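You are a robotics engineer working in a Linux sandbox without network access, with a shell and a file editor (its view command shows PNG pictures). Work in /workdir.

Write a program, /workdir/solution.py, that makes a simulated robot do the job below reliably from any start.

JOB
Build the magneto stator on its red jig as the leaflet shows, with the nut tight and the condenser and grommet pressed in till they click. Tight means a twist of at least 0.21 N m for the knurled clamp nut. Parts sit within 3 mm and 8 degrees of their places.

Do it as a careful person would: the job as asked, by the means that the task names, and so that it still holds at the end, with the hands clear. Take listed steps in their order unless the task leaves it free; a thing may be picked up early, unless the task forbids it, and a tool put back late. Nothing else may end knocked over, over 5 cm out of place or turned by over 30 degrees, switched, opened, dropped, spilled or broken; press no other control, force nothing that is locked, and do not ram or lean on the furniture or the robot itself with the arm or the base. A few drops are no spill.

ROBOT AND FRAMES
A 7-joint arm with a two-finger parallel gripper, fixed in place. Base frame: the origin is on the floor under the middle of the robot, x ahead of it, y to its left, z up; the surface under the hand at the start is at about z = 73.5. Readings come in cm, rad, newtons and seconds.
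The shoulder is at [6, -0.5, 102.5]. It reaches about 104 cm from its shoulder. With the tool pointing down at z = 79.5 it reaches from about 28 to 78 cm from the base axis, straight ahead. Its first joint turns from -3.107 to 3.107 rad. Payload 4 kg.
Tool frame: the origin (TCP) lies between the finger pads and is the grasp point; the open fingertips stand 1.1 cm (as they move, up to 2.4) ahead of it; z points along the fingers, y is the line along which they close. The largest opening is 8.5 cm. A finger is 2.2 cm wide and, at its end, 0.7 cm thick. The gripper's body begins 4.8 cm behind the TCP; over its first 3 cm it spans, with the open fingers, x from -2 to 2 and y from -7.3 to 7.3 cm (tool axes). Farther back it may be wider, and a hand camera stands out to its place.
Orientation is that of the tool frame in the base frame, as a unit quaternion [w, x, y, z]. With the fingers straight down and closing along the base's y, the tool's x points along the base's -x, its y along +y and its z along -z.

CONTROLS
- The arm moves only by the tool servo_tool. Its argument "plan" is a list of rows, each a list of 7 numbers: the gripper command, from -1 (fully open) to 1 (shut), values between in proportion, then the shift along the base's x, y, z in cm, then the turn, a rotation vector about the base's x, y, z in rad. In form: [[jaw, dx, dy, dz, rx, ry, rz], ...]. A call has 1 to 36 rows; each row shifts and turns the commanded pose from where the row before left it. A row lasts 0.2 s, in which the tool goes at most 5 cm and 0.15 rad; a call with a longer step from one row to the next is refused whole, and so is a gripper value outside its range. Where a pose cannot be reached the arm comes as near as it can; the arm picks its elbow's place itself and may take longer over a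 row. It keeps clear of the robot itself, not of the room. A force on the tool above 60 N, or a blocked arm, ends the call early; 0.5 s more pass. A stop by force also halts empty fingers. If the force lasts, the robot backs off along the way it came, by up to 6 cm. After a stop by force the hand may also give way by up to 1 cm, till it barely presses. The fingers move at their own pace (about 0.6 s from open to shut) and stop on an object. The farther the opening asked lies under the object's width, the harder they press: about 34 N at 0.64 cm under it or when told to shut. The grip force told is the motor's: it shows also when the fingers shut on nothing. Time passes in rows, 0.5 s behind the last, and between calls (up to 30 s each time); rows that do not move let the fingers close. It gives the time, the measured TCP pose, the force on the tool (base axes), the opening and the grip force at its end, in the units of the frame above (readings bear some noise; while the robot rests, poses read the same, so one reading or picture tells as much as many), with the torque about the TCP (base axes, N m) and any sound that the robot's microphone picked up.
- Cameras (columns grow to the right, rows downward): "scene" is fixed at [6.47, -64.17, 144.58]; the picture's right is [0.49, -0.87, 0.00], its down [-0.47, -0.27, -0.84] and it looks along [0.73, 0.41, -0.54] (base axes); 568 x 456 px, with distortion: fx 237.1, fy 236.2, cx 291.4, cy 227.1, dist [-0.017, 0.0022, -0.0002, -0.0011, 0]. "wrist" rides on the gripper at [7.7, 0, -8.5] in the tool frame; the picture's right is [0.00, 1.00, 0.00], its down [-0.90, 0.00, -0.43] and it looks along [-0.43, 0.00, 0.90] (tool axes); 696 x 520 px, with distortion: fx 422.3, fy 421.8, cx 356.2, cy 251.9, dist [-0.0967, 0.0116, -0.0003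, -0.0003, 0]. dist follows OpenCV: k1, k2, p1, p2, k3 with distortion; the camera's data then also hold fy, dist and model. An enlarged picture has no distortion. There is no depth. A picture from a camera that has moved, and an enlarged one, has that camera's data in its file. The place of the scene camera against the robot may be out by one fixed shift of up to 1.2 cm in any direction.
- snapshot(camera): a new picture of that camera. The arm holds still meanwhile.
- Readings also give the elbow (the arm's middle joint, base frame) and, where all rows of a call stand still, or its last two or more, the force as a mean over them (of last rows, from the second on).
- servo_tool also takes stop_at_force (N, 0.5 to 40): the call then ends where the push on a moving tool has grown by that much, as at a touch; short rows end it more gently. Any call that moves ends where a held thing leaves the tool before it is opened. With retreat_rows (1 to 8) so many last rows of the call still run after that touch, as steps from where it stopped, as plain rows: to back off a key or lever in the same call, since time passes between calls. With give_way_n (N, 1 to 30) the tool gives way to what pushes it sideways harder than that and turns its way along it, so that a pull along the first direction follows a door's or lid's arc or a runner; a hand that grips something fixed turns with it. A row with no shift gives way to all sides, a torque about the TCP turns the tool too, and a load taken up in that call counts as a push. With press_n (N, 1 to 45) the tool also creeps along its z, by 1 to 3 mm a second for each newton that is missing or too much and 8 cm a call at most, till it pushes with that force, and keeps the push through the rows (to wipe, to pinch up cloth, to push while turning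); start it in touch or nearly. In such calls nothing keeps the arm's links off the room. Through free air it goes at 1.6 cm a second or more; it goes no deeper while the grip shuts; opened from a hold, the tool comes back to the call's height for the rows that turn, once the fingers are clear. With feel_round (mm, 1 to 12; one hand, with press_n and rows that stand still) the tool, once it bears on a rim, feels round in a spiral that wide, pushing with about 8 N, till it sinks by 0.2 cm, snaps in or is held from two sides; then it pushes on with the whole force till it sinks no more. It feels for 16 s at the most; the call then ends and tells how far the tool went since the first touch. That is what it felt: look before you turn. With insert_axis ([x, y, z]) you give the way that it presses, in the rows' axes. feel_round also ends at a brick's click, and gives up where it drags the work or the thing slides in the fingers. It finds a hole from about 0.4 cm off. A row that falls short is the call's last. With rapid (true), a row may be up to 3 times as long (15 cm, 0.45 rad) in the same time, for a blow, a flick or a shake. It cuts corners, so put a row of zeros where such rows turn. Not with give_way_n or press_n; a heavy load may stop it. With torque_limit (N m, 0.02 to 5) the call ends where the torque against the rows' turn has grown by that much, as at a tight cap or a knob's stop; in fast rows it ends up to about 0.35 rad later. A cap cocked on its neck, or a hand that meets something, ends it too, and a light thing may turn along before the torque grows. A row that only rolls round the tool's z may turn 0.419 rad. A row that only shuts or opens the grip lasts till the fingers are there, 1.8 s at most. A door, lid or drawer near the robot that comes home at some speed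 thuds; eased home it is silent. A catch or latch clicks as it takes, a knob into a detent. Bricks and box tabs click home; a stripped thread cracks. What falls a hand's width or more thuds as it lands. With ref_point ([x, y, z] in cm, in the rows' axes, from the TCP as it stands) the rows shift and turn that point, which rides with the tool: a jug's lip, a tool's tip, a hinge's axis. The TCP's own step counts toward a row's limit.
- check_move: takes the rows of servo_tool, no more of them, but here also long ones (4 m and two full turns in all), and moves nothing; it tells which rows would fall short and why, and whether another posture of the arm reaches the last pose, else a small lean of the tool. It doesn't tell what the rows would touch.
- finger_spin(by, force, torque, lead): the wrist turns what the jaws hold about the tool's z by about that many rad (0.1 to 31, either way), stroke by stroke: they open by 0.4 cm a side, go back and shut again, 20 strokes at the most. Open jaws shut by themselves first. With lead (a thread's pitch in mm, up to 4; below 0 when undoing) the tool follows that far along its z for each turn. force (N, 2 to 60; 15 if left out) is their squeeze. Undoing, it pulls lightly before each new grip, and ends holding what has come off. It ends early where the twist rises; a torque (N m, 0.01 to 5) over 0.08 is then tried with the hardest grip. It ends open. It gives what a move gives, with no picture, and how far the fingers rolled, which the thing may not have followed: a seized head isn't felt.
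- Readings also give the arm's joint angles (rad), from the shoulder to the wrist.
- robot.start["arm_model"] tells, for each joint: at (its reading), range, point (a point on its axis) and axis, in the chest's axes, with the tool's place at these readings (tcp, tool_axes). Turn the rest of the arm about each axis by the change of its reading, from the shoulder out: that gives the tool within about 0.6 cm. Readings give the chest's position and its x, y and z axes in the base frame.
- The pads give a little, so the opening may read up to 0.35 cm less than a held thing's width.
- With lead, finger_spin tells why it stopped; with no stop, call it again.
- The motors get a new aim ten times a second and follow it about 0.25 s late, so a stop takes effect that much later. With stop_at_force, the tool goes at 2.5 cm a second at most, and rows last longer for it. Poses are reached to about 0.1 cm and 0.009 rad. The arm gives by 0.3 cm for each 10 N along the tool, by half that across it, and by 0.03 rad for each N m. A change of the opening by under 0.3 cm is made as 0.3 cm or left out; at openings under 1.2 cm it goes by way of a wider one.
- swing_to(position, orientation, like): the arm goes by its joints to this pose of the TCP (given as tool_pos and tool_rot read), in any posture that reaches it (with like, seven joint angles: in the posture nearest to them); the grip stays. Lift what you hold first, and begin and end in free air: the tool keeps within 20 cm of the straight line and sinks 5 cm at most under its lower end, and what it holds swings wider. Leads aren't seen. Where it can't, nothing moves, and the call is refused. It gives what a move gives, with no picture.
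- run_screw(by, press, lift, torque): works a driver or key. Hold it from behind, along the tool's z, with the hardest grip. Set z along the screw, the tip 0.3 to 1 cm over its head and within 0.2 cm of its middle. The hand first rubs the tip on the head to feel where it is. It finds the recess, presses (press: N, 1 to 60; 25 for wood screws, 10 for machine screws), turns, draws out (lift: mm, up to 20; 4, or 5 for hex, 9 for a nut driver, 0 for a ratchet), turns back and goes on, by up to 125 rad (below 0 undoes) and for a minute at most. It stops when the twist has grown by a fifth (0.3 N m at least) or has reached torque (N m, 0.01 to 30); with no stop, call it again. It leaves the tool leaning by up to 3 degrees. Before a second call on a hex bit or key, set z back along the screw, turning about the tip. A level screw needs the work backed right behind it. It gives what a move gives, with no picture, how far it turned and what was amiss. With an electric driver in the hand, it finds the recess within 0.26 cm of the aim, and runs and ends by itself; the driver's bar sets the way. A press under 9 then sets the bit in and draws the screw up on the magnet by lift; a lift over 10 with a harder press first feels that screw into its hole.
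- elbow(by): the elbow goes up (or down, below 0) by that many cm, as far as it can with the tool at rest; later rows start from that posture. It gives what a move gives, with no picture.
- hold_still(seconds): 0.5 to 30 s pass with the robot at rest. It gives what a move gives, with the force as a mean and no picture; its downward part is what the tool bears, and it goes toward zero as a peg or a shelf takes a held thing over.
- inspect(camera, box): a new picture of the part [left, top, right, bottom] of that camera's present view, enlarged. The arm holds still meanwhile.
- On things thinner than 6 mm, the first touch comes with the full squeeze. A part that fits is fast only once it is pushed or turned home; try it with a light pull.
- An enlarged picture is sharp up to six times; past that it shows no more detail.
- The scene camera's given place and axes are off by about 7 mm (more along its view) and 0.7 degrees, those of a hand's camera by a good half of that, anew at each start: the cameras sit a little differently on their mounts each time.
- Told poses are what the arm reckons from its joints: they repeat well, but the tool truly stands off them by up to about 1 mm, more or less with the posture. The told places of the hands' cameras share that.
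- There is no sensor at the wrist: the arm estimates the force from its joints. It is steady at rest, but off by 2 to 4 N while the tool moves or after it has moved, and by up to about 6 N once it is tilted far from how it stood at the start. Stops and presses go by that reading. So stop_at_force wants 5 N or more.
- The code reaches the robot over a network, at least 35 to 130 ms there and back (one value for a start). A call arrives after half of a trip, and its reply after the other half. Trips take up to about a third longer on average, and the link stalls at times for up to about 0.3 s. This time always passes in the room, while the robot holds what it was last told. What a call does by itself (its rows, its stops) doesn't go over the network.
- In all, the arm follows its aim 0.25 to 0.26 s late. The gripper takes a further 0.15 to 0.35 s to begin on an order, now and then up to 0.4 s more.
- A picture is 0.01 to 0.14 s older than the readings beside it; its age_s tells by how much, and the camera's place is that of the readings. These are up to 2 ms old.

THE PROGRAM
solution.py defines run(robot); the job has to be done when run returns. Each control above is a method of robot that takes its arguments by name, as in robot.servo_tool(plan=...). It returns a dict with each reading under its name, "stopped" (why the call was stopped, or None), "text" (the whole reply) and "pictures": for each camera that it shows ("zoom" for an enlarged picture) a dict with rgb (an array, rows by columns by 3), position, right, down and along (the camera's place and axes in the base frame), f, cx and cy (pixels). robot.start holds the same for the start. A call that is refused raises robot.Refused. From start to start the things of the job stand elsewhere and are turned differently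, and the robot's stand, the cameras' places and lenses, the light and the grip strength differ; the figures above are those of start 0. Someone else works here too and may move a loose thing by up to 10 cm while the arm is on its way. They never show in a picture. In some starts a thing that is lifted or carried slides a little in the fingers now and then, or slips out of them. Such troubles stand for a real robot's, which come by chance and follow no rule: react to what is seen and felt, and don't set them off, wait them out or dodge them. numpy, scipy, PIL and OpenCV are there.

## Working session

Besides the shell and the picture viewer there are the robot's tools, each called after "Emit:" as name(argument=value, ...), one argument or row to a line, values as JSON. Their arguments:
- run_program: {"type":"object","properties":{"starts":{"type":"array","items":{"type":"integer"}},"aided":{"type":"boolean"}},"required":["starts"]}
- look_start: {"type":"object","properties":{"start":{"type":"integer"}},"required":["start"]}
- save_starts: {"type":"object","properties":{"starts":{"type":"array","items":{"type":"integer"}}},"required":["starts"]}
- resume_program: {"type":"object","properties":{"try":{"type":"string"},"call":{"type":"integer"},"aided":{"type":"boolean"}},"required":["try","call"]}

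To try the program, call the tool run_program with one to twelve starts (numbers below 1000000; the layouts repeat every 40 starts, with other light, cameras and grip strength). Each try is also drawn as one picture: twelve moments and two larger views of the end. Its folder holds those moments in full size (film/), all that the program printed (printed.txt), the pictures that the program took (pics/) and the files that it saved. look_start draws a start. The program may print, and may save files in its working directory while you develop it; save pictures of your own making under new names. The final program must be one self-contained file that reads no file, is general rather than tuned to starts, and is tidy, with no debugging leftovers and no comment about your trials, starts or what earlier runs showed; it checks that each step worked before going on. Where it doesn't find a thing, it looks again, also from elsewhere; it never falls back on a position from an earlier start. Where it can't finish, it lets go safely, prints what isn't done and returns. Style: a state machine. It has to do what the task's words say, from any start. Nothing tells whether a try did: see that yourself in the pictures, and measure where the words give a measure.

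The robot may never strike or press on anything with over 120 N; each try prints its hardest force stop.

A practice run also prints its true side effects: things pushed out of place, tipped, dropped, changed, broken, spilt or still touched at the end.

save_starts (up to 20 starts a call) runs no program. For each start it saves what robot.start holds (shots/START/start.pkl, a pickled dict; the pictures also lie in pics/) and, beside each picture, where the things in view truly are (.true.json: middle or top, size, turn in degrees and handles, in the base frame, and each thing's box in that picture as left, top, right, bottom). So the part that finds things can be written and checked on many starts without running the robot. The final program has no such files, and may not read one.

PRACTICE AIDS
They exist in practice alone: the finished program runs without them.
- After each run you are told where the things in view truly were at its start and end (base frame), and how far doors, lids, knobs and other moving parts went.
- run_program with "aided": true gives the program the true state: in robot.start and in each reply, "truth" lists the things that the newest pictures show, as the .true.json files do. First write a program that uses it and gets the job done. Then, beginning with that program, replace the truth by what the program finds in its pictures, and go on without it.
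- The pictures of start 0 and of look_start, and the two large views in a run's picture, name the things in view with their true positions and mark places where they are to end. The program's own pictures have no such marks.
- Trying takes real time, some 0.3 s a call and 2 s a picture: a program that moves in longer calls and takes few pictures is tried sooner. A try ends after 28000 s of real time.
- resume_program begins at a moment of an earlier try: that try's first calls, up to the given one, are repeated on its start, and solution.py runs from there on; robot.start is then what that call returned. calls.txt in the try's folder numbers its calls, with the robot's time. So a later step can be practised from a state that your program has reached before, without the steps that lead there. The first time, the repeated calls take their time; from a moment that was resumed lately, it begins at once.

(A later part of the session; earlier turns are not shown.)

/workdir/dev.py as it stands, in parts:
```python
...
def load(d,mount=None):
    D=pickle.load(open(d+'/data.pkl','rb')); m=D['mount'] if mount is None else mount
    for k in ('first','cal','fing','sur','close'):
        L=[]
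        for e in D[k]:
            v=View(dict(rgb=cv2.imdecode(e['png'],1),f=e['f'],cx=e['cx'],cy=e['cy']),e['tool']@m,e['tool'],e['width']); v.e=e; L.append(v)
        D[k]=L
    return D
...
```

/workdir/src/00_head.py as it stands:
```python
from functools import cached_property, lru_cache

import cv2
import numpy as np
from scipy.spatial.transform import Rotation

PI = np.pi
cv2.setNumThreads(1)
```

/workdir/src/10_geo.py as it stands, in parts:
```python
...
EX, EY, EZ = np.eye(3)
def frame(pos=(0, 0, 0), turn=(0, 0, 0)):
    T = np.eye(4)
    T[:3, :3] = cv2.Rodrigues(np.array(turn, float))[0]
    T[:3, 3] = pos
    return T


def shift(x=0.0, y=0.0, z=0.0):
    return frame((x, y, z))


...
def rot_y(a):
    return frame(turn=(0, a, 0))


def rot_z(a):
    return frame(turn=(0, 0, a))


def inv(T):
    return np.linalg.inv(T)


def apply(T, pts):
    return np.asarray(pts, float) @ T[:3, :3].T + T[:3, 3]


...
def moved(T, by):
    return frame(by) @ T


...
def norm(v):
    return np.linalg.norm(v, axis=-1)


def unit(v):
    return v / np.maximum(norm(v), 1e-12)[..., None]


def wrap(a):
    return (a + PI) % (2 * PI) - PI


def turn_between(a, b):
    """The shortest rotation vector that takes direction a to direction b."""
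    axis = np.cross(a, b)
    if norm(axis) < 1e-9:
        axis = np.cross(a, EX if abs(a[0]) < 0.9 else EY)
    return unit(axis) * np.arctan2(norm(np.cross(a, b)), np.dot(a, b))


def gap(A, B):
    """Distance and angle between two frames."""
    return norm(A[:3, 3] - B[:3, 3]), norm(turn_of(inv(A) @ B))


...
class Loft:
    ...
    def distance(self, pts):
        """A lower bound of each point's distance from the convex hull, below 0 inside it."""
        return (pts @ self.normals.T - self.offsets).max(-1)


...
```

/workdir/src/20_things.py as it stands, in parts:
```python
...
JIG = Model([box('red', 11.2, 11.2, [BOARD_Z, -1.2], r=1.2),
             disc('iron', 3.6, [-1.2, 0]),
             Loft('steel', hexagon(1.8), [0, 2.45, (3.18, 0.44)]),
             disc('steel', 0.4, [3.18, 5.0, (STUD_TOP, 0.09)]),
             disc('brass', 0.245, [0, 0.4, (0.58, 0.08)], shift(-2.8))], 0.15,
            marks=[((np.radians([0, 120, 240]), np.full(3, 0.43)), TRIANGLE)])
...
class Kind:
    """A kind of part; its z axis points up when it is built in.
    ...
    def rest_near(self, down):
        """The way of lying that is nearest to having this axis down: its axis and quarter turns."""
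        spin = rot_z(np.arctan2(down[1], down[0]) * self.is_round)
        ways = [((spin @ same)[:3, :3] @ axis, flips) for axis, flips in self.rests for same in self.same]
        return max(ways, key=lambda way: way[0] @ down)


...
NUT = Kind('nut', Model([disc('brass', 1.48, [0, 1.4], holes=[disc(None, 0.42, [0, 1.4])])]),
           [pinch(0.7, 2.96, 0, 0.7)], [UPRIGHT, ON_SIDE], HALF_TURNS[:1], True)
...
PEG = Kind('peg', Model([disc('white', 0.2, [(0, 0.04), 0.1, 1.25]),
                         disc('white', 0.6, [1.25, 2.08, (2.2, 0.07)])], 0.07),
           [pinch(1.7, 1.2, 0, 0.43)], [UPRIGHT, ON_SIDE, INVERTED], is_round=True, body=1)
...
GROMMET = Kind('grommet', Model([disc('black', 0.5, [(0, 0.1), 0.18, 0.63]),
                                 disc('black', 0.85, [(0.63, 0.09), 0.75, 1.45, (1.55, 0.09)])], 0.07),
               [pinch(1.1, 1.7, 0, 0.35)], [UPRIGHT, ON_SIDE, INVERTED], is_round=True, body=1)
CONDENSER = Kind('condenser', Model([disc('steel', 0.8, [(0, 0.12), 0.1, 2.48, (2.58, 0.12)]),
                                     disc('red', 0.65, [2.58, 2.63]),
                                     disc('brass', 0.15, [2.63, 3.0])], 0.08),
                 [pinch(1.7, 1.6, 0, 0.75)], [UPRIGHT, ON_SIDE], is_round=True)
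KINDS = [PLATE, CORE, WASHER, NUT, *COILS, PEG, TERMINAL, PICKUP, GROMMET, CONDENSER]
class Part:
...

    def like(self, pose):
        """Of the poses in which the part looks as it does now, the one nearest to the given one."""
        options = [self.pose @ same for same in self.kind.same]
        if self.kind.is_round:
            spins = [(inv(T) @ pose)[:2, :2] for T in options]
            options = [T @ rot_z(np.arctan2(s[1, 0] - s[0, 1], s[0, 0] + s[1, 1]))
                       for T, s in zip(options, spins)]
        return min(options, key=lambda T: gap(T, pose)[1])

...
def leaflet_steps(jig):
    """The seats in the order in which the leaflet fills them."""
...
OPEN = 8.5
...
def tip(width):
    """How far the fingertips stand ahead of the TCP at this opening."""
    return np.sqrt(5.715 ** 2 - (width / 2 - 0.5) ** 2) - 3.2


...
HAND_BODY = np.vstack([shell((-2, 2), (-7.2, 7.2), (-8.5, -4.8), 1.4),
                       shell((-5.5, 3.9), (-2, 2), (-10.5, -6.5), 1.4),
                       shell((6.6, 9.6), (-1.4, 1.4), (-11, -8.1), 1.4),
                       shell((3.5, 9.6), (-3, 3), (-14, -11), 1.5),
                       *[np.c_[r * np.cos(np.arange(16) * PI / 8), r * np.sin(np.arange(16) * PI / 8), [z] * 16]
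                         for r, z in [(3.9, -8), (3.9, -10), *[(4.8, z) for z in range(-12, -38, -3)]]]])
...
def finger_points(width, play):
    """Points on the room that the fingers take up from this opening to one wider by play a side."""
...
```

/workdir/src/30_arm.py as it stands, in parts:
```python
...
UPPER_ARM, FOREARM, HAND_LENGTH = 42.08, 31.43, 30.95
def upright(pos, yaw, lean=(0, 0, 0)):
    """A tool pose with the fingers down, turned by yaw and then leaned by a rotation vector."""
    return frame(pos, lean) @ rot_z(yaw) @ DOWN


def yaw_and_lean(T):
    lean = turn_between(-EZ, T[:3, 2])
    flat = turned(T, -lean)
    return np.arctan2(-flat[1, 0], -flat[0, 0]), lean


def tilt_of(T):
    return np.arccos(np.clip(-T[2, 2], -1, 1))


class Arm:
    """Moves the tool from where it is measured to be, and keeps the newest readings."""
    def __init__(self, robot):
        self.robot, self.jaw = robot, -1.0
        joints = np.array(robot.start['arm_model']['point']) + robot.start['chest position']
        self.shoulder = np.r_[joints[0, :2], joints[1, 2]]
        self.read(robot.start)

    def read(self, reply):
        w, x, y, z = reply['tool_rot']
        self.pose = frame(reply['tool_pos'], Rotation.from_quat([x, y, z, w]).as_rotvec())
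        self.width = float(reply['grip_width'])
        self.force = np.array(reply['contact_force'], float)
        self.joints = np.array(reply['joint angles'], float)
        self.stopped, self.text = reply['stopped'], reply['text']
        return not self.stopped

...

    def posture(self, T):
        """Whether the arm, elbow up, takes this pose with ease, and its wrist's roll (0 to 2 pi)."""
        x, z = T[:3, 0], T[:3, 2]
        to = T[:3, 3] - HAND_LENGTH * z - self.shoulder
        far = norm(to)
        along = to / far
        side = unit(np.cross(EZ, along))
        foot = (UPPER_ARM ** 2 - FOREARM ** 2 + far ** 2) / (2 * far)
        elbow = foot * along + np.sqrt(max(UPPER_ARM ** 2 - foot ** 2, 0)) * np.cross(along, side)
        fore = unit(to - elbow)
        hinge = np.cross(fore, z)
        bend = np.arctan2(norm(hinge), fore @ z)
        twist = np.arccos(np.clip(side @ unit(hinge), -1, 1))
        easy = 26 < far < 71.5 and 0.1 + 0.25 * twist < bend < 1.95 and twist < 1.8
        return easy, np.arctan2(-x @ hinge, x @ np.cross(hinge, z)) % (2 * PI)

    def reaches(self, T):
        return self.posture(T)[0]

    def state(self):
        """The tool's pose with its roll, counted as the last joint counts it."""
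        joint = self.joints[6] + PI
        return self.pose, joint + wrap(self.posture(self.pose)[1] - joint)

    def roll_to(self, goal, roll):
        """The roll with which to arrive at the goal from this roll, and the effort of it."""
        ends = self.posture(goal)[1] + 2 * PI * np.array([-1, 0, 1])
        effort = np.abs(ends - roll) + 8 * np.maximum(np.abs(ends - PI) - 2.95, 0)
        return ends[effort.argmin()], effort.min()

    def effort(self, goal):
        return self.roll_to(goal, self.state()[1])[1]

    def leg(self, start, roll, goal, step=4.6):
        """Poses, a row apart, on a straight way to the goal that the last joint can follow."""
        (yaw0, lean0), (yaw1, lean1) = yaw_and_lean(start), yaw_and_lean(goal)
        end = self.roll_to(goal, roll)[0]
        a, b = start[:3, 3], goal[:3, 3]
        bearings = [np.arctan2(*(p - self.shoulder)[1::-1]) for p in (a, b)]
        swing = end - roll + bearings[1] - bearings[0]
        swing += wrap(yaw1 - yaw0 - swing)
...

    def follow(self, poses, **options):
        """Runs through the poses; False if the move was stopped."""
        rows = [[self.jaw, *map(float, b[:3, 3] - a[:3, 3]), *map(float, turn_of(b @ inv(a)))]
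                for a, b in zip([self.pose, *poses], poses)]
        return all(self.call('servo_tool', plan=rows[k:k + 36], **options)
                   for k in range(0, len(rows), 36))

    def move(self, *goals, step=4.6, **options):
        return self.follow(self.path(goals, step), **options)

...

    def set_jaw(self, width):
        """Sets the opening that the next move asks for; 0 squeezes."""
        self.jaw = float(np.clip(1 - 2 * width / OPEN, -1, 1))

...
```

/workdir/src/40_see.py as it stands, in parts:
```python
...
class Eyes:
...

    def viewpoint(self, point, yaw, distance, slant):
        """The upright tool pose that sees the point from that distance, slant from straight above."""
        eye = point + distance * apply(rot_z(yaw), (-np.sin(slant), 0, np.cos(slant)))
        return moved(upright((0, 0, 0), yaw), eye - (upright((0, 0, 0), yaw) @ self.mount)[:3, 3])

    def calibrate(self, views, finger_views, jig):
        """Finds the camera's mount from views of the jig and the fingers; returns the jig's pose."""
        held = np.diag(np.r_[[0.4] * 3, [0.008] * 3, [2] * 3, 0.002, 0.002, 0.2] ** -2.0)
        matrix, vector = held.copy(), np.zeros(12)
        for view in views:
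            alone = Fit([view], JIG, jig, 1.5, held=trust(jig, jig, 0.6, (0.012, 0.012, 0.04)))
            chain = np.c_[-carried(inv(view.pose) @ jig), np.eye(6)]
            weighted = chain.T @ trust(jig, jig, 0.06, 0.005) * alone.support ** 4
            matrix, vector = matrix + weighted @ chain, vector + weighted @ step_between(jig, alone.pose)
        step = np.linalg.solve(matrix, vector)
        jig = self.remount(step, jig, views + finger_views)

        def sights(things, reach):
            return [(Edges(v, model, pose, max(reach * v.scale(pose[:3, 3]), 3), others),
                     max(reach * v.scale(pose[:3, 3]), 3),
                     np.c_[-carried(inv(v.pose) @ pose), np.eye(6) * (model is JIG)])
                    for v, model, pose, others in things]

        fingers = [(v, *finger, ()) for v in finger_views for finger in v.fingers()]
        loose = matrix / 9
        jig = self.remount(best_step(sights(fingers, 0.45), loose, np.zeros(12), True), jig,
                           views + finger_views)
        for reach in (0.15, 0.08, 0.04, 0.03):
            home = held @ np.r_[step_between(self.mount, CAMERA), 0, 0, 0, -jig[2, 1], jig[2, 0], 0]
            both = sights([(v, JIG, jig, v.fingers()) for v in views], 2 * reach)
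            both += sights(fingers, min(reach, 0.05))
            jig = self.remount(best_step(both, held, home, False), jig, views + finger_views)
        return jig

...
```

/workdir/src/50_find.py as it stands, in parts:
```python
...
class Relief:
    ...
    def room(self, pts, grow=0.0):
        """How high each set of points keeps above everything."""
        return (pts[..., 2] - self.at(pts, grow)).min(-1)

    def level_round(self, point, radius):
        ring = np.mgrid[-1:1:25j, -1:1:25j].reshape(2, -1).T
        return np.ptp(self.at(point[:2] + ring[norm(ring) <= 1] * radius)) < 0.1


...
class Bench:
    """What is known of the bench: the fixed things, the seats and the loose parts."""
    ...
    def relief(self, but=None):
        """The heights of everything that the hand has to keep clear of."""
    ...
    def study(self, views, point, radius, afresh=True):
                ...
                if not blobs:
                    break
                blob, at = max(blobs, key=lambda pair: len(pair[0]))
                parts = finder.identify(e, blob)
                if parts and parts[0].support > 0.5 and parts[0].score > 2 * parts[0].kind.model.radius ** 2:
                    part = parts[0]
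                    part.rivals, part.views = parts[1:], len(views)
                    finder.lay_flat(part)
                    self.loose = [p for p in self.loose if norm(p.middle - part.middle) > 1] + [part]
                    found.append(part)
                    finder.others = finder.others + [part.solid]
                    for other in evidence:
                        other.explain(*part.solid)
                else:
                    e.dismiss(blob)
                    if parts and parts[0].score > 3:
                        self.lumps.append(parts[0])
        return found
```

```bash
cd /workdir && python3 - <<'E'
s=open('src/50_find.py').read()
s=s.replace('''                    self.loose = [p for p in self.loose if norm(p.middle - part.middle) > 1] + [part]
''','''                    self.loose = [p for p in self.loose if not part.takes_in(p.middle)] + [part]
''')
open('src/50_find.py','w').write(s)
s=open('src/20_things.py').read()
s=s.replace('''    def like(self, pose):''','''    def takes_in(self, point):
        point = apply(inv(self.pose), point)
        return min(loft.distance(point) for loft in self.kind.model.lofts) < 0.3

    def like(self, pose):''')
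open('src/20_things.py','w').write(s)
E
cat > src/60_plan.py <<'E'


# ---------------------------------------------------------------- planning grips and ways

MOST_TILT, SEAT_TILT = 0.93, 0.2
SPINS = [rot_z(k * PI / 12) for k in range(24)]


class Grip:
    """The tool's pose in the frame of the part that it holds, with the opening."""

    def __init__(self, kind, at, width):
        self.kind, self.at, self.width = kind, at, width

    def part(self, tool):
        return Part(self.kind, tool @ inv(self.at))


def grips_round(pinch, angle):
    """Tool poses, in a part's frame, that hold two faces from this angle; and how poorly each does."""
    at, width, a, b = pinch
    faces = apply(rot_y(-angle), np.mgrid[-a:a:5j, 0:1, -b:b:9j].reshape(3, -1).T)
    aside, deep = np.meshgrid([0, 0.3, -0.3, 0.6, -0.6, 0.85, -0.85], np.arange(-0.3, 1.45, 0.1))
    aside, deep = aside.reshape(-1, 1), deep.reshape(-1, 1)
    cover = (np.clip((1.1 - abs(faces[:, 0] - aside)) / 0.15, 0, 1) *
             np.clip((deep - faces[:, 2]) / 0.1, 0, 1)).mean(1)
    costs = 3 * (1 - cover) ** 2 + 0.3 * abs(aside[:, 0]) + 0.3 * abs(deep[:, 0] - faces[:, 2].max() - 0.2)
    good = np.flatnonzero(cover > 0.22)
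    return np.array([at @ rot_y(angle) @ shift(aside[k, 0], 0, deep[k, 0] - tip(width)) for k in good]), costs[good]


class Planner:
    """Chooses grips, places and ways that keep the hand clear of all that is known."""

    def __init__(self, arm, bench, target=None):
        self.arm, self.bench, self.relief = arm, bench, bench.relief(target)

    def stand_costs(self, tools, width, play):
        """What it costs to have the hand at each of some poses that lie close together."""
        first = tools[0]
        if not (self.arm.reaches(first) and self.arm.reaches(moved(first, 6 * EZ))):
            return np.full(len(tools), np.inf)
        body = HAND_BODY @ first[:3, :3].T
        body = body[body[:, 2] + first[2, 3] < self.relief.at(body + first[:3, 3], 2.5) + 3]
        pts = finger_points(round(width, 1), play) @ first[:3, :3].T + tools[:, None, :3, 3]
        free = self.relief.room(pts, 0.1) > 0.1
        if len(body):
            free &= self.relief.room(body + tools[:, None, :3, 3], 0.9) > 0.6
        cramped = sum(self.relief.room(pts, grow) < 0.1 for grow in (0.2, 0.4))
        return np.where(free, 0.4 * cramped + 0.3 * (self.relief.room(pts, 0.1) < 0.18), np.inf)

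    def seat_poses(self, seat, grip):
        """The poses in which a part that is held so may go into its seat."""
        turns = [spin @ same for spin in (SPINS if seat.kind.is_round else SPINS[:1]) for same in seat.kind.same]
        most = 0.03 if seat.kind is NUT else 0.4 if seat.kind.is_wide else SEAT_TILT
        return [pose for pose in (seat.pose @ T for T in turns) if tilt_of(pose @ grip) < most]

    def seat_costs(self, seat, pose, grips, width):
        tools = moved(pose, -seat.way * let_go_short(seat)) @ grips
        costs = self.stand_costs(tools, width, 0.3) + 4 * tilt_of(tools[0])
        if seat.kind is NUT:
            costs += np.where(norm((tools[:, :3, 3] - seat.middle)[:, :2]) > 0.15, np.inf, 0)
        if seat.kind in COILS:
            costs += 0 if abs(tools[0, :3, 1] @ seat.way) < 0.3 else np.inf
        return costs + 0.3 * self.arm.awkward(tools[0])

    def rests(self, kind, grips, width):
        """For each way of setting the part down from these grips: its turn, the drops and the costs."""
        tool = grips[0, :3, :3]
        across = np.cross(tool[:, 1], EZ if abs(tool[2, 1]) < 0.7 else EX)
        for down in unit(np.array([across, -across, np.cross(across, tool[:, 1]), np.cross(tool[:, 1], across)])):
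            axis, flips = kind.rest_near(down)
            if axis @ down > 0.95 and np.arccos(min(axis @ tool[:, 2], 1)) < MOST_TILT:
                floor = (kind.model.corners @ axis).max() - grips[:, :3, 3] @ axis
                drops = np.maximum((finger_points(round(width, 1), 0.4) @ (axis @ tool)).max() + 0.1 - floor, 0)
                fits = drops < (0.01 if flips == 0 and kind in (PEG, GROMMET, CONDENSER) else 0.9)
                fits &= (HAND_BODY @ (axis @ tool)).max() + 0.7 < floor + drops
                costs = 4 + 5 * flips + 2.5 * drops + (1 - axis @ tool[:, 2])
                yield frame(turn=turn_between(axis, -EZ)), drops, np.where(fits, costs, np.inf)

    def use_costs(self, seat, kind, grips, width):
        """What each grip costs once the part is up: in its seat, or else set down on the way there."""
        costs = [np.full(len(grips), np.inf)] + [costs for _, _, costs in self.rests(kind, grips, width)]
        if seat:
            costs += [self.seat_costs(seat, pose, grips, width) for pose in self.seat_poses(seat, grips[0])]
        return np.min(costs, 0)

    def pick(self, part, seat, shunned=()):
        """The best grip on the part and the play to give the fingers, or None."""
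        kind, options, tables = part.kind, [], {}
        level = np.arctan2(part.pose[2, 1], part.pose[2, 0])
        for n, (at, width, _, _) in enumerate(kind.pinches):
            for spin in SPINS if kind.is_round or kind.is_wide else SPINS[::12]:
                spin = rot_z(level * kind.is_round) @ spin
                spin = spin if kind.is_round or kind.is_wide else at @ spin @ inv(at)
                slope = abs((part.pose @ spin @ at)[2, 1])
                for angle in np.arange(72 if slope < 0.5 else 0):
                    tool = part.pose @ spin @ at @ rot_y(angle * PI / 36)
                    if tilt_of(tool) < MOST_TILT and self.arm.reaches(moved(tool, -2 * tool[:3, 2])):
                        cost = slope + 0.5 * tilt_of(tool) + 0.08 * self.arm.effort(tool)
                        cost += 2 * sum(gap(tool, T)[1] < 0.4 for T in shunned if gap(tool, T)[0] < 4)
                        options.append((cost + 0.3 * self.arm.awkward(tool), n, angle, spin))
        best, least = None, np.inf
        for cost, n, angle, spin in sorted(options, key=lambda option: option[0]):
            if cost > least:
                break
            width, key = kind.pinches[n][1], (n, angle, kind.is_round or spin.tobytes())
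            if (n, angle) not in tables:
                tables[n, angle] = grips_round(kind.pinches[n], angle * PI / 36)
            grips, costs = tables[n, angle]
            if key not in tables:
                tables[key] = self.use_costs(seat, kind, spin @ grips, width)
            costs = cost + costs + tables[key]
            grips, costs = spin @ grips[costs < least], costs[costs < least]
            for play, extra in ((0.55, 0), (0.25, 0.7)) if len(grips) else ():
                total = costs + extra + self.stand_costs(part.pose @ grips, width, play)
                if total.min() < least:
                    best, least = (Grip(kind, grips[total.argmin()], width), play), total.min()
        self.cost = least
        return best

    def seat_pose(self, seat, grip):
        """The pose in which the held part is to go into its seat, or None."""
        options = [(self.seat_costs(seat, pose, grip.at[None], grip.width)[0] +
                    0.08 * self.arm.effort(pose @ grip.at), pose) for pose in self.seat_poses(seat, grip.at)]
        cost, pose = min(options, key=lambda option: option[0], default=(np.inf, None))
        return pose if cost < np.inf else None

    def rest_pose(self, grip):
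        """A pose in which to let the held part go at a free spot, and how far it will drop; or None."""
        kind, here = grip.kind, self.arm.pose[:3, 3]
        spots = apply(self.bench.jig.pose, np.mgrid[-24:13:2, -28:29:2, 0:1].reshape(3, -1).T)
        spots[:, 2] = self.relief.at(spots)
        costs = 0.02 * norm(spots - here) + 0.08 * abs(norm((spots - self.arm.shoulder)[:, :2]) - 54)
        costs += sum(self.relief.at(spots, grow) > spots[:, 2] + 0.1 for grow in (4, 7))
        spots = [spots[k] for k in np.argsort(costs) if spots[k, 2] < self.relief.table + 1.1
                 and self.relief.level_round(spots[k], kind.model.radius + 2)]
        for turn, drops, costs in sorted(self.rests(kind, grip.at[None], grip.width), key=lambda rest: rest[2][0]):
            lying = turn @ frame(-kind.model.middle)
            lying = moved(lying, EZ * (drops[0] - apply(lying, kind.model.corners)[:, 2].min()))
            for spot in spots[:60]:
                poses = [moved(spin @ lying, spot) for spin in SPINS]
                outward = unit((spot - self.arm.shoulder)[:2])
                costs = [self.stand_costs(T[None], grip.width, 0.45)[0] + 0.1 * self.arm.effort(T) +
                         0.3 * self.arm.awkward(T) - abs(T[:2, 1] @ outward) * tilt_of(T)
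                         for T in (pose @ grip.at for pose in poses)]
                if min(costs) < np.inf:
                    return poses[np.argmin(costs)], drops[0]
        return None

    def clear(self, poses, load, width):
        """Whether hand and load keep well clear all along these poses."""
        pts = np.vstack([HAND_BODY, finger_points(round(width, 1), 0.3)[::3], load])
        return all(self.relief.room(apply(T, pts), 2.5) > 0.9 for T in poses)

    def route(self, goal, load=np.zeros((0, 3))):
        """Poses that lead up, across and down to the goal, clear of everything; or None."""
        start, roll = self.arm.state()
        middle = (start[:3, 3] + goal[:3, 3]) / 2
        inward = unit((self.arm.shoulder - middle) * (1, 1, 0))
        width = max(self.arm.width, self.arm.asked)
        for back in (None, 4, 12):
            for z in max(start[2, 3], goal[2, 3]) + np.array([0, 2, 4, 6.5, 10, 14, 19]):
                stops = [moved(T, EZ * (z - T[2, 3])) for T in (start, goal)]
                if back:
                    yaw = yaw_and_lean(self.arm.leg(start, roll, goal, 1e3, 0.5)[0][0])[0]
                    stops.insert(1, upright(np.r_[(middle + back * inward)[:2], z], yaw))
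                across = self.arm.path(stops[1:], (stops[0], roll))
                if all(self.arm.passes(T) for T in across) and self.clear([stops[0], *across], load, width):
                    return self.arm.path([T for T, U in zip([*stops, goal], [start, *stops]) if max(gap(T, U)) > 0.005])
        return None

    def outlooks(self, eyes, point, distance):
        """Tool poses from which the point shows, the handiest first."""
        bearing = np.arctan2(*(point - self.arm.shoulder)[1::-1])
        options = []
        for yaw in bearing + 0.3 + np.arange(12) * PI / 6:
            for slant in (0.3, 0.55, 0.8, 1.0):
                for side in (-0.25, 0, 0.25):
                    T = eyes.viewpoint(point, yaw, distance, slant, side)
                    cost = 0.03 * gap(T, self.arm.pose)[0] + 2 * abs(slant - 0.52) + 0.5 * abs(side)
                    if self.arm.reaches(T):
                        options.append((cost + 0.35 * self.arm.effort(T) + 0.3 * self.arm.awkward(T), T))
        ranked = []
        for cost, T in options:
            way = unit((T @ eyes.mount)[:3, 3] - point)
            hidden = self.relief.room(point + way * np.arange(2.2, 15, 0.3)[:, None], 0.4) < 0.3
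            if self.clear([T], np.zeros((0, 3)), OPEN):
                ranked.append((cost + 3 * hidden, T, way))
        return ranked


def let_go_short(seat):
    """A coil is let go before the fingers would meet its neighbours, and pushed the rest."""
    return 1.1 if seat.kind in COILS else 0.0
E
python3 - <<'E'
s=open('/workdir/src/30_arm.py').read()
a=s.index("    def posture(self"); b=s.index("    def follow(self")
s=s[:a]+'''    def posture(self, T):
        """With the elbow up: the wrist's distance, its bend, its twist and its roll (0 to 2 pi)."""
        x, z = T[:3, 0], T[:3, 2]
        to = T[:3, 3] - HAND_LENGTH * z - self.shoulder
        far = math.hypot(*to)
        along = to / far
        side = np.array([-to[1], to[0], 0]) / math.hypot(*to[:2])
        foot = (UPPER_ARM ** 2 - FOREARM ** 2 + far ** 2) / (2 * far)
        fore = (far - foot) * along - math.sqrt(max(UPPER_ARM ** 2 - foot ** 2, 0)) * cross(along, side)
        hinge = cross(fore, z)
        size = math.hypot(*hinge) + 1e-9
        return (far, math.atan2(size, fore @ z), math.acos(side @ hinge / size),
                math.atan2(-x @ hinge, x @ cross(hinge, z)) % (2 * PI))

    def reaches(self, T):
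        far, bend, twist, _ = self.posture(T)
        return 26 < far < 71.7 and 0.1 + 0.25 * twist < bend < 1.95 and twist < 1.8

    def passes(self, T):
        far, bend, twist, _ = self.posture(T)
        return 25 < far < 72.7 and 0.05 + 0.15 * twist < bend < 2.0 and twist < 1.9

    def awkward(self, T):
        """Grows as the pose nears the end of the last joint's range, or a stretched arm or wrist."""
        far, bend, _, roll = self.posture(T)
        return 5 * max(abs(roll - PI) - 2.8, 0) + 0.3 * max(far - 68, 0) + 5 * max(0.6 - bend, 0)

    def state(self):
        """The tool's pose with its roll, counted as the last joint counts it."""
        joint = self.joints[6] + PI
        return self.pose, joint + wrap(self.posture(self.pose)[3] - joint)

    def roll_to(self, goal, roll):
        """The roll with which to arrive at the goal from this roll, and the effort of it."""
        end = self.posture(goal)[3]
        return min(((abs(e - roll) + 12 * max(abs(e - PI) - 2.95, 0), e)
                    for e in (end - 2 * PI, end, end + 2 * PI)))[::-1]

    def effort(self, goal):
        return self.roll_to(goal, self.roll)[1]

    def between(self, start, roll, goal):
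        """The straight way to the goal that the last joint can follow, and the angle turned on it."""
        (yaw0, lean0), (yaw1, lean1) = yaw_and_lean(start), yaw_and_lean(goal)
        a, b = start[:3, 3], goal[:3, 3]
        bearings = [np.arctan2(*(p - self.shoulder)[1::-1]) for p in (a, b)]
        swing = self.roll_to(goal, roll)[0] - roll + bearings[1] - bearings[0]
        swing += wrap(yaw1 - yaw0 - swing)
        return (lambda s: upright(a + (b - a) * s, yaw0 + swing * s, lean0 + (lean1 - lean0) * s),
                np.hypot(swing, 1.2 * norm(lean1 - lean0)))

    def path(self, goals, state=None, step=4.6):
        """Poses, a row apart, that lead through the goals."""
        (pose, roll), poses = state or (self.pose, self.roll), []
        for goal in goals:
            way, angle = self.between(pose, roll, goal)
            rows = max(gap(pose, goal)[0] / step, angle / 0.13)
            speeds = np.r_[0.5, np.ones(int(np.ceil(rows)) - 1), 0.5] if rows > 0.5 else np.ones(1)
            poses += [way(s) for s in np.cumsum(speeds) / speeds.sum()]
            pose, roll = goal, self.roll_to(goal, roll)[0]
        return poses

'''+s[b:]
a=s.index("    def state(self)"); b=s.index("    def roll_to(self")
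s=s[:a]+s[b:]
s=s.replace('''        self.stopped, self.text''','''        self.roll = self.joints[6] + PI + wrap(self.posture(self.pose)[3] - self.joints[6] - PI)
        self.stopped, self.text''')
s=s.replace("self.path(goals, step)","self.path(goals, step=step)")
s=s.replace("self.robot, self.jaw = robot, -1.0","self.robot, self.asked = robot, OPEN")
s=s.replace("rows = [[self.jaw, *map","jaw = float(np.clip(1 - 2 * self.asked / OPEN, -1, 1))\n        rows = [[jaw, *map")
a=s.index("    def set_jaw(self")
s=s[:a]+'''    def creep(self, goal, force=6, step=0.12):
        """Moves slowly; returns whether something was met on the way."""
        return not self.move(goal, step=step, stop_at_force=force)

    def grip(self, width):
        """Opens or shuts the fingers to that width; 0 squeezes."""
        self.asked = width
        self.follow([self.pose])
'''
open('/workdir/src/30_arm.py','w').write(s)
s=open('/workdir/src/10_geo.py').read()
s=s.replace('''def wrap(a):''','''def cross(a, b):
    return np.array([a[1] * b[2] - a[2] * b[1], a[2] * b[0] - a[0] * b[2], a[0] * b[1] - a[1] * b[0]])


def wrap(a):''')
open('/workdir/src/10_geo.py','w').write(s)
s=open('/workdir/src/00_head.py').read()
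open('/workdir/src/00_head.py','w').write("import math\n"+s)
s=open('/workdir/src/40_see.py').read()
a=s.index("    def viewpoint(self"); b=s.index("    def calibrate(self")
s=s[:a]+'''    def viewpoint(self, point, yaw, distance, slant, side=0.0):
        """The tool pose that sees the point from that distance, slant from above and off to one side."""
        eye = point + distance * apply(rot_z(yaw), unit(np.array([-np.sin(slant), side, np.cos(slant)])))
        tool = upright((0, 0, 0), yaw) @ rot_y(-max(slant - 0.55, 0))
        return moved(tool, eye - (tool @ self.mount)[:3, 3])

'''+s[b:]
open('/workdir/src/40_see.py','w').write(s)
s=open('/workdir/src/60_plan.py').read()
s=s.replace("start, roll = self.arm.state()","start, roll = self.arm.pose, self.arm.roll")
s=s.replace("yaw_and_lean(self.arm.leg(start, roll, goal, 1e3, 0.5)[0][0])[0]","yaw_and_lean(self.arm.between(start, roll, goal)[0](0.5))[0]")
open('/workdir/src/60_plan.py','w').write(s)
E
cat > p1.py <<'E'
from dev import *
import time
KN={k.name:k for k in KINDS}
class FR: start=pickle.load(open('shots/0/start.pkl','rb'))
def scene(si):
    S=pickle.load(open(f'scene{si}.pkl','rb')); B=Bench.__new__(Bench); B.jig=Part(Kind('jig',JIG,[],[]),S['jig']); B.seats=leaflet_steps(B.jig); B.lumps=[]; B.leaflet=S['leaflet']
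    B.loose=[Part(KN[n],T) for n,T in S['loose']]; return B
if __name__=='__main__':
  for si in map(int,sys.argv[1:]):
    B=scene(si); arm=Arm(FR); T0=time.time()
    for seat in B.seats:
        c=[p for p in B.loose if p.kind is seat.kind]
        if not c: print(si,'no',seat.kind.name); continue
        p=c[0]; log=f'{si} {seat.kind.name:14s} {apply(inv(B.jig.pose),p.middle).round()} t{np.degrees(np.arccos(np.clip(p.pose[2,2],-1,1))):.0f}'
        for n in range(4):
            t0=time.time(); P=Planner(arm,B,p); r=P.pick(p,seat); t1=time.time()
            if not r: log+=' NOPLAN'; break
            g,play=r; T=p.pose@g.at; pin=[q for q in p.kind.pinches if q[1]==g.width][0]; o=apply(inv(g.at),pin[0][:3,3])
            log+=f' | c{P.cost:.1f} w{g.width} tilt{np.degrees(tilt_of(T)):.0f} u{o[0]:.1f} d{tip(g.width)-o[2]:.1f} p{play} ({t1-t0:.1f}s)'
            B.loose.remove(p); P=Planner(arm,B); s=P.seat_pose(seat,g)
            if s is not None: log+=f' SEAT {np.degrees(tilt_of(s@g.at)):.0f}'; break
            r=P.rest_pose(g)
            if r is None: log+=' NOREST'; break
            log+=f' rest {np.degrees(tilt_of(r[0]@g.at)):.0f} drop{r[1]:.1f} ({time.time()-t1:.1f}s)'; p=Part(p.kind,moved(r[0],-EZ*r[1])); B.loose.append(p)
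        seat.filled=True; print(log)
    print('time',time.time()-T0)
E
python3 p1.py 0 2
```

```text
0 back plate     [ 7. 23. -2.] t0 | c0.6 w3.6 tilt0 u0.0 d0.2 p0.55 (0.9s) SEAT 0
0 core           [-13.  17.  -2.] t10 | c1.2 w3.2 tilt10 u0.0 d0.2 p0.55 (4.4s) SEAT 0
0 washer         [-7. 28. -2.] t0 | c1.8 w2.78 tilt0 u0.0 d0.0 p0.55 (0.6s) SEAT 0
0 nut            [-10.   3.  -2.] t0 | c0.6 w2.96 tilt0 u0.0 d0.5 p0.55 (0.3s) SEAT 0
0 blue coil      [ -4. -26.  -2.] t0 | c0.3 w2.8 tilt0 u0.0 d0.9 p0.55 (0.1s) SEAT 0
0 green coil     [-14. -18.  -3.] t90 | c6.8 w2.8 tilt50 u-0.6 d0.2 p0.55 (0.3s) rest 40 drop0.2 (0.1s) | c0.3 w2.8 tilt0 u0.0 d0.6 p0.55 (0.2s) SEAT 0
0 copper coil    [-17. -14.  -3.] t0 | c1.4 w2.8 tilt0 u-0.3 d0.3 p0.55 (0.3s) SEAT 0
0 copper coil    [ -1. -19.  -2.] t0 | c0.9 w2.8 tilt0 u-0.3 d0.3 p0.55 (0.3s) SEAT 0
0 copper coil    [ 14. -33.  -3.] t0 | c2.4 w2.8 tilt5 u0.3 d-0.2 p0.55 (0.3s) SEAT 5
0 copper coil    [-10. -31.  -1.] t34 | c5.5 w1.5 tilt2 u0.3 d0.7 p0.55 (0.1s) rest 35 drop0.0 (0.1s) | c0.8 w2.8 tilt0 u-0.3 d0.3 p0.55 (0.3s) SEAT 0
0 peg            [-3.  8. -2.] t0 | c1.2 w1.2 tilt0 u0.8 d0.2 p0.55 (0.8s) SEAT 0
0 peg            [-15.   4.  -3.] t0 | c1.0 w1.2 tilt0 u-0.8 d0.2 p0.55 (0.7s) SEAT 0
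0 peg            [ 1. -8. -2.] t0 | c1.2 w1.2 tilt0 u-0.8 d0.2 p0.55 (0.8s) SEAT 0
0 peg            [ 16. -23.  -3.] t0 | c1.3 w1.2 tilt0 u-0.8 d0.2 p0.55 (0.7s) SEAT 0
0 peg            [ -7. -24.  -2.] t0 | c1.2 w1.2 tilt0 u-0.9 d0.2 p0.55 (0.7s) SEAT 0
0 peg            [  3. -30.  -2.] t0 | c1.1 w1.2 tilt0 u-0.9 d0.2 p0.55 (0.7s) SEAT 0
0 terminal block [  1. -23.  -2.] t0 | c1.0 w2.39 tilt0 u0.6 d0.4 p0.55 (0.4s) SEAT 0
0 pickup         [15. 10. -2.] t0 | c1.1 w2.79 tilt0 u-0.6 d0.4 p0.55 (0.3s) SEAT 0
0 grommet        [-12. -24.  -3.] t0 | c0.8 w1.7 tilt0 u-0.8 d0.2 p0.55 (0.7s) SEAT 0
0 condenser      [14. -9. -2.] t90 | c9.0 w1.6 tilt0 u-0.0 d0.2 p0.55 (0.1s) rest 0 drop0.0 (0.1s) | c9.0 w1.6 tilt0 u-0.0 d0.2 p0.55 (0.2s) rest 0 drop0.0 (0.1s) | c9.0 w1.6 tilt0 u-0.0 d0.2 p0.55 (0.2s) rest 0 drop0.0 (0.1s) | c9.0 w1.6 tilt0 u-0.0 d0.2 p0.55 (0.2s) rest 0 drop0.0 (0.1s)
time 15.714467525482178
2 back plate     [ 7. 24. -2.] t0 | c0.5 w3.6 tilt0 u0.0 d0.2 p0.55 (1.0s) SEAT 0
2 core           [-13.  14.  -2.] t8 | c1.1 w3.2 tilt8 u0.0 d0.3 p0.55 (4.2s) SEAT 0
2 washer         [-7. 27. -2.] t0 | c1.8 w2.78 tilt0 u0.0 d0.0 p0.55 (0.6s) SEAT 0
2 nut            [  9. -12.  -2.] t0 | c0.5 w2.96 tilt0 u0.0 d0.5 p0.55 (0.3s) SEAT 0
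2 blue coil      [  1. -34.  -3.] t0 | c0.2 w2.8 tilt0 u0.0 d0.9 p0.55 (0.1s) SEAT 0
2 no green coil
2 copper coil    [15.  4. -2.] t0 | c0.9 w2.8 tilt0 u-0.3 d0.3 p0.55 (0.3s) SEAT 0
2 copper coil    [-15. -21.  -3.] t90 | c6.3 w2.8 tilt45 u0.3 d0.0 p0.55 (0.3s) rest 45 drop0.0 (0.1s) | c0.9 w2.8 tilt0 u-0.3 d0.3 p0.55 (0.3s) SEAT 0
2 copper coil    [  1. -18.  -2.] t0 | c1.6 w2.8 tilt0 u-0.6 d0.3 p0.55 (0.3s) SEAT 0
2 copper coil    [  1. -25.  -2.] t0 | c1.0 w2.8 tilt0 u0.3 d0.3 p0.55 (0.3s) SEAT 0
2 peg            [ 1. 12. -2.] t0 | c1.2 w1.2 tilt0 u-0.9 d0.2 p0.55 (0.6s) SEAT 0
2 peg            [-15.  -6.  -3.] t0 | c1.3 w1.2 tilt5 u-0.8 d0.2 p0.55 (0.6s) SEAT 5
2 peg            [  9. -16.  -2.] t0 | c1.1 w1.2 tilt0 u-0.9 d0.2 p0.55 (0.7s) SEAT 0
2 peg            [ 16. -31.  -3.] t10 | c1.6 w1.2 tilt14 u0.9 d0.3 p0.55 (0.6s) SEAT 5
2 peg            [  5. -22.  -2.] t0 | c0.5 w1.2 tilt0 u0.0 d0.2 p0.55 (0.7s) SEAT 0
2 peg            [  2. -30.  -2.] t0 | c1.1 w1.2 tilt0 u-0.8 d0.2 p0.55 (0.7s) SEAT 0
2 terminal block [13. -7. -2.] t0 | c0.9 w2.39 tilt0 u0.6 d0.4 p0.55 (0.3s) SEAT 0
2 pickup         [-15. -10.  -3.] t39 | c1.5 w2.79 tilt39 u-0.6 d0.5 p0.55 (0.2s) SEAT 0
2 grommet        [ -5. -35.  -3.] t180 | c11.9 w1.7 tilt50 u-0.8 d0.1 p0.55 (0.4s) rest 40 drop0.6 (0.1s) | c5.7 w1.7 tilt50 u-0.3 d0.1 p0.55 (0.2s) rest 40 drop0.0 (0.1s) | c0.6 w1.7 tilt0 u-0.6 d0.2 p0.55 (0.7s) SEAT 0
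2 condenser      [ 13. -21.  -2.] t90 | c5.8 w1.6 tilt45 u0.6 d0.3 p0.55 (0.2s) rest 45 drop0.0 (0.1s) | c0.2 w1.6 tilt0 u-0.6 d0.9 p0.55 (0.7s) SEAT 0
time 15.2089102268219
```

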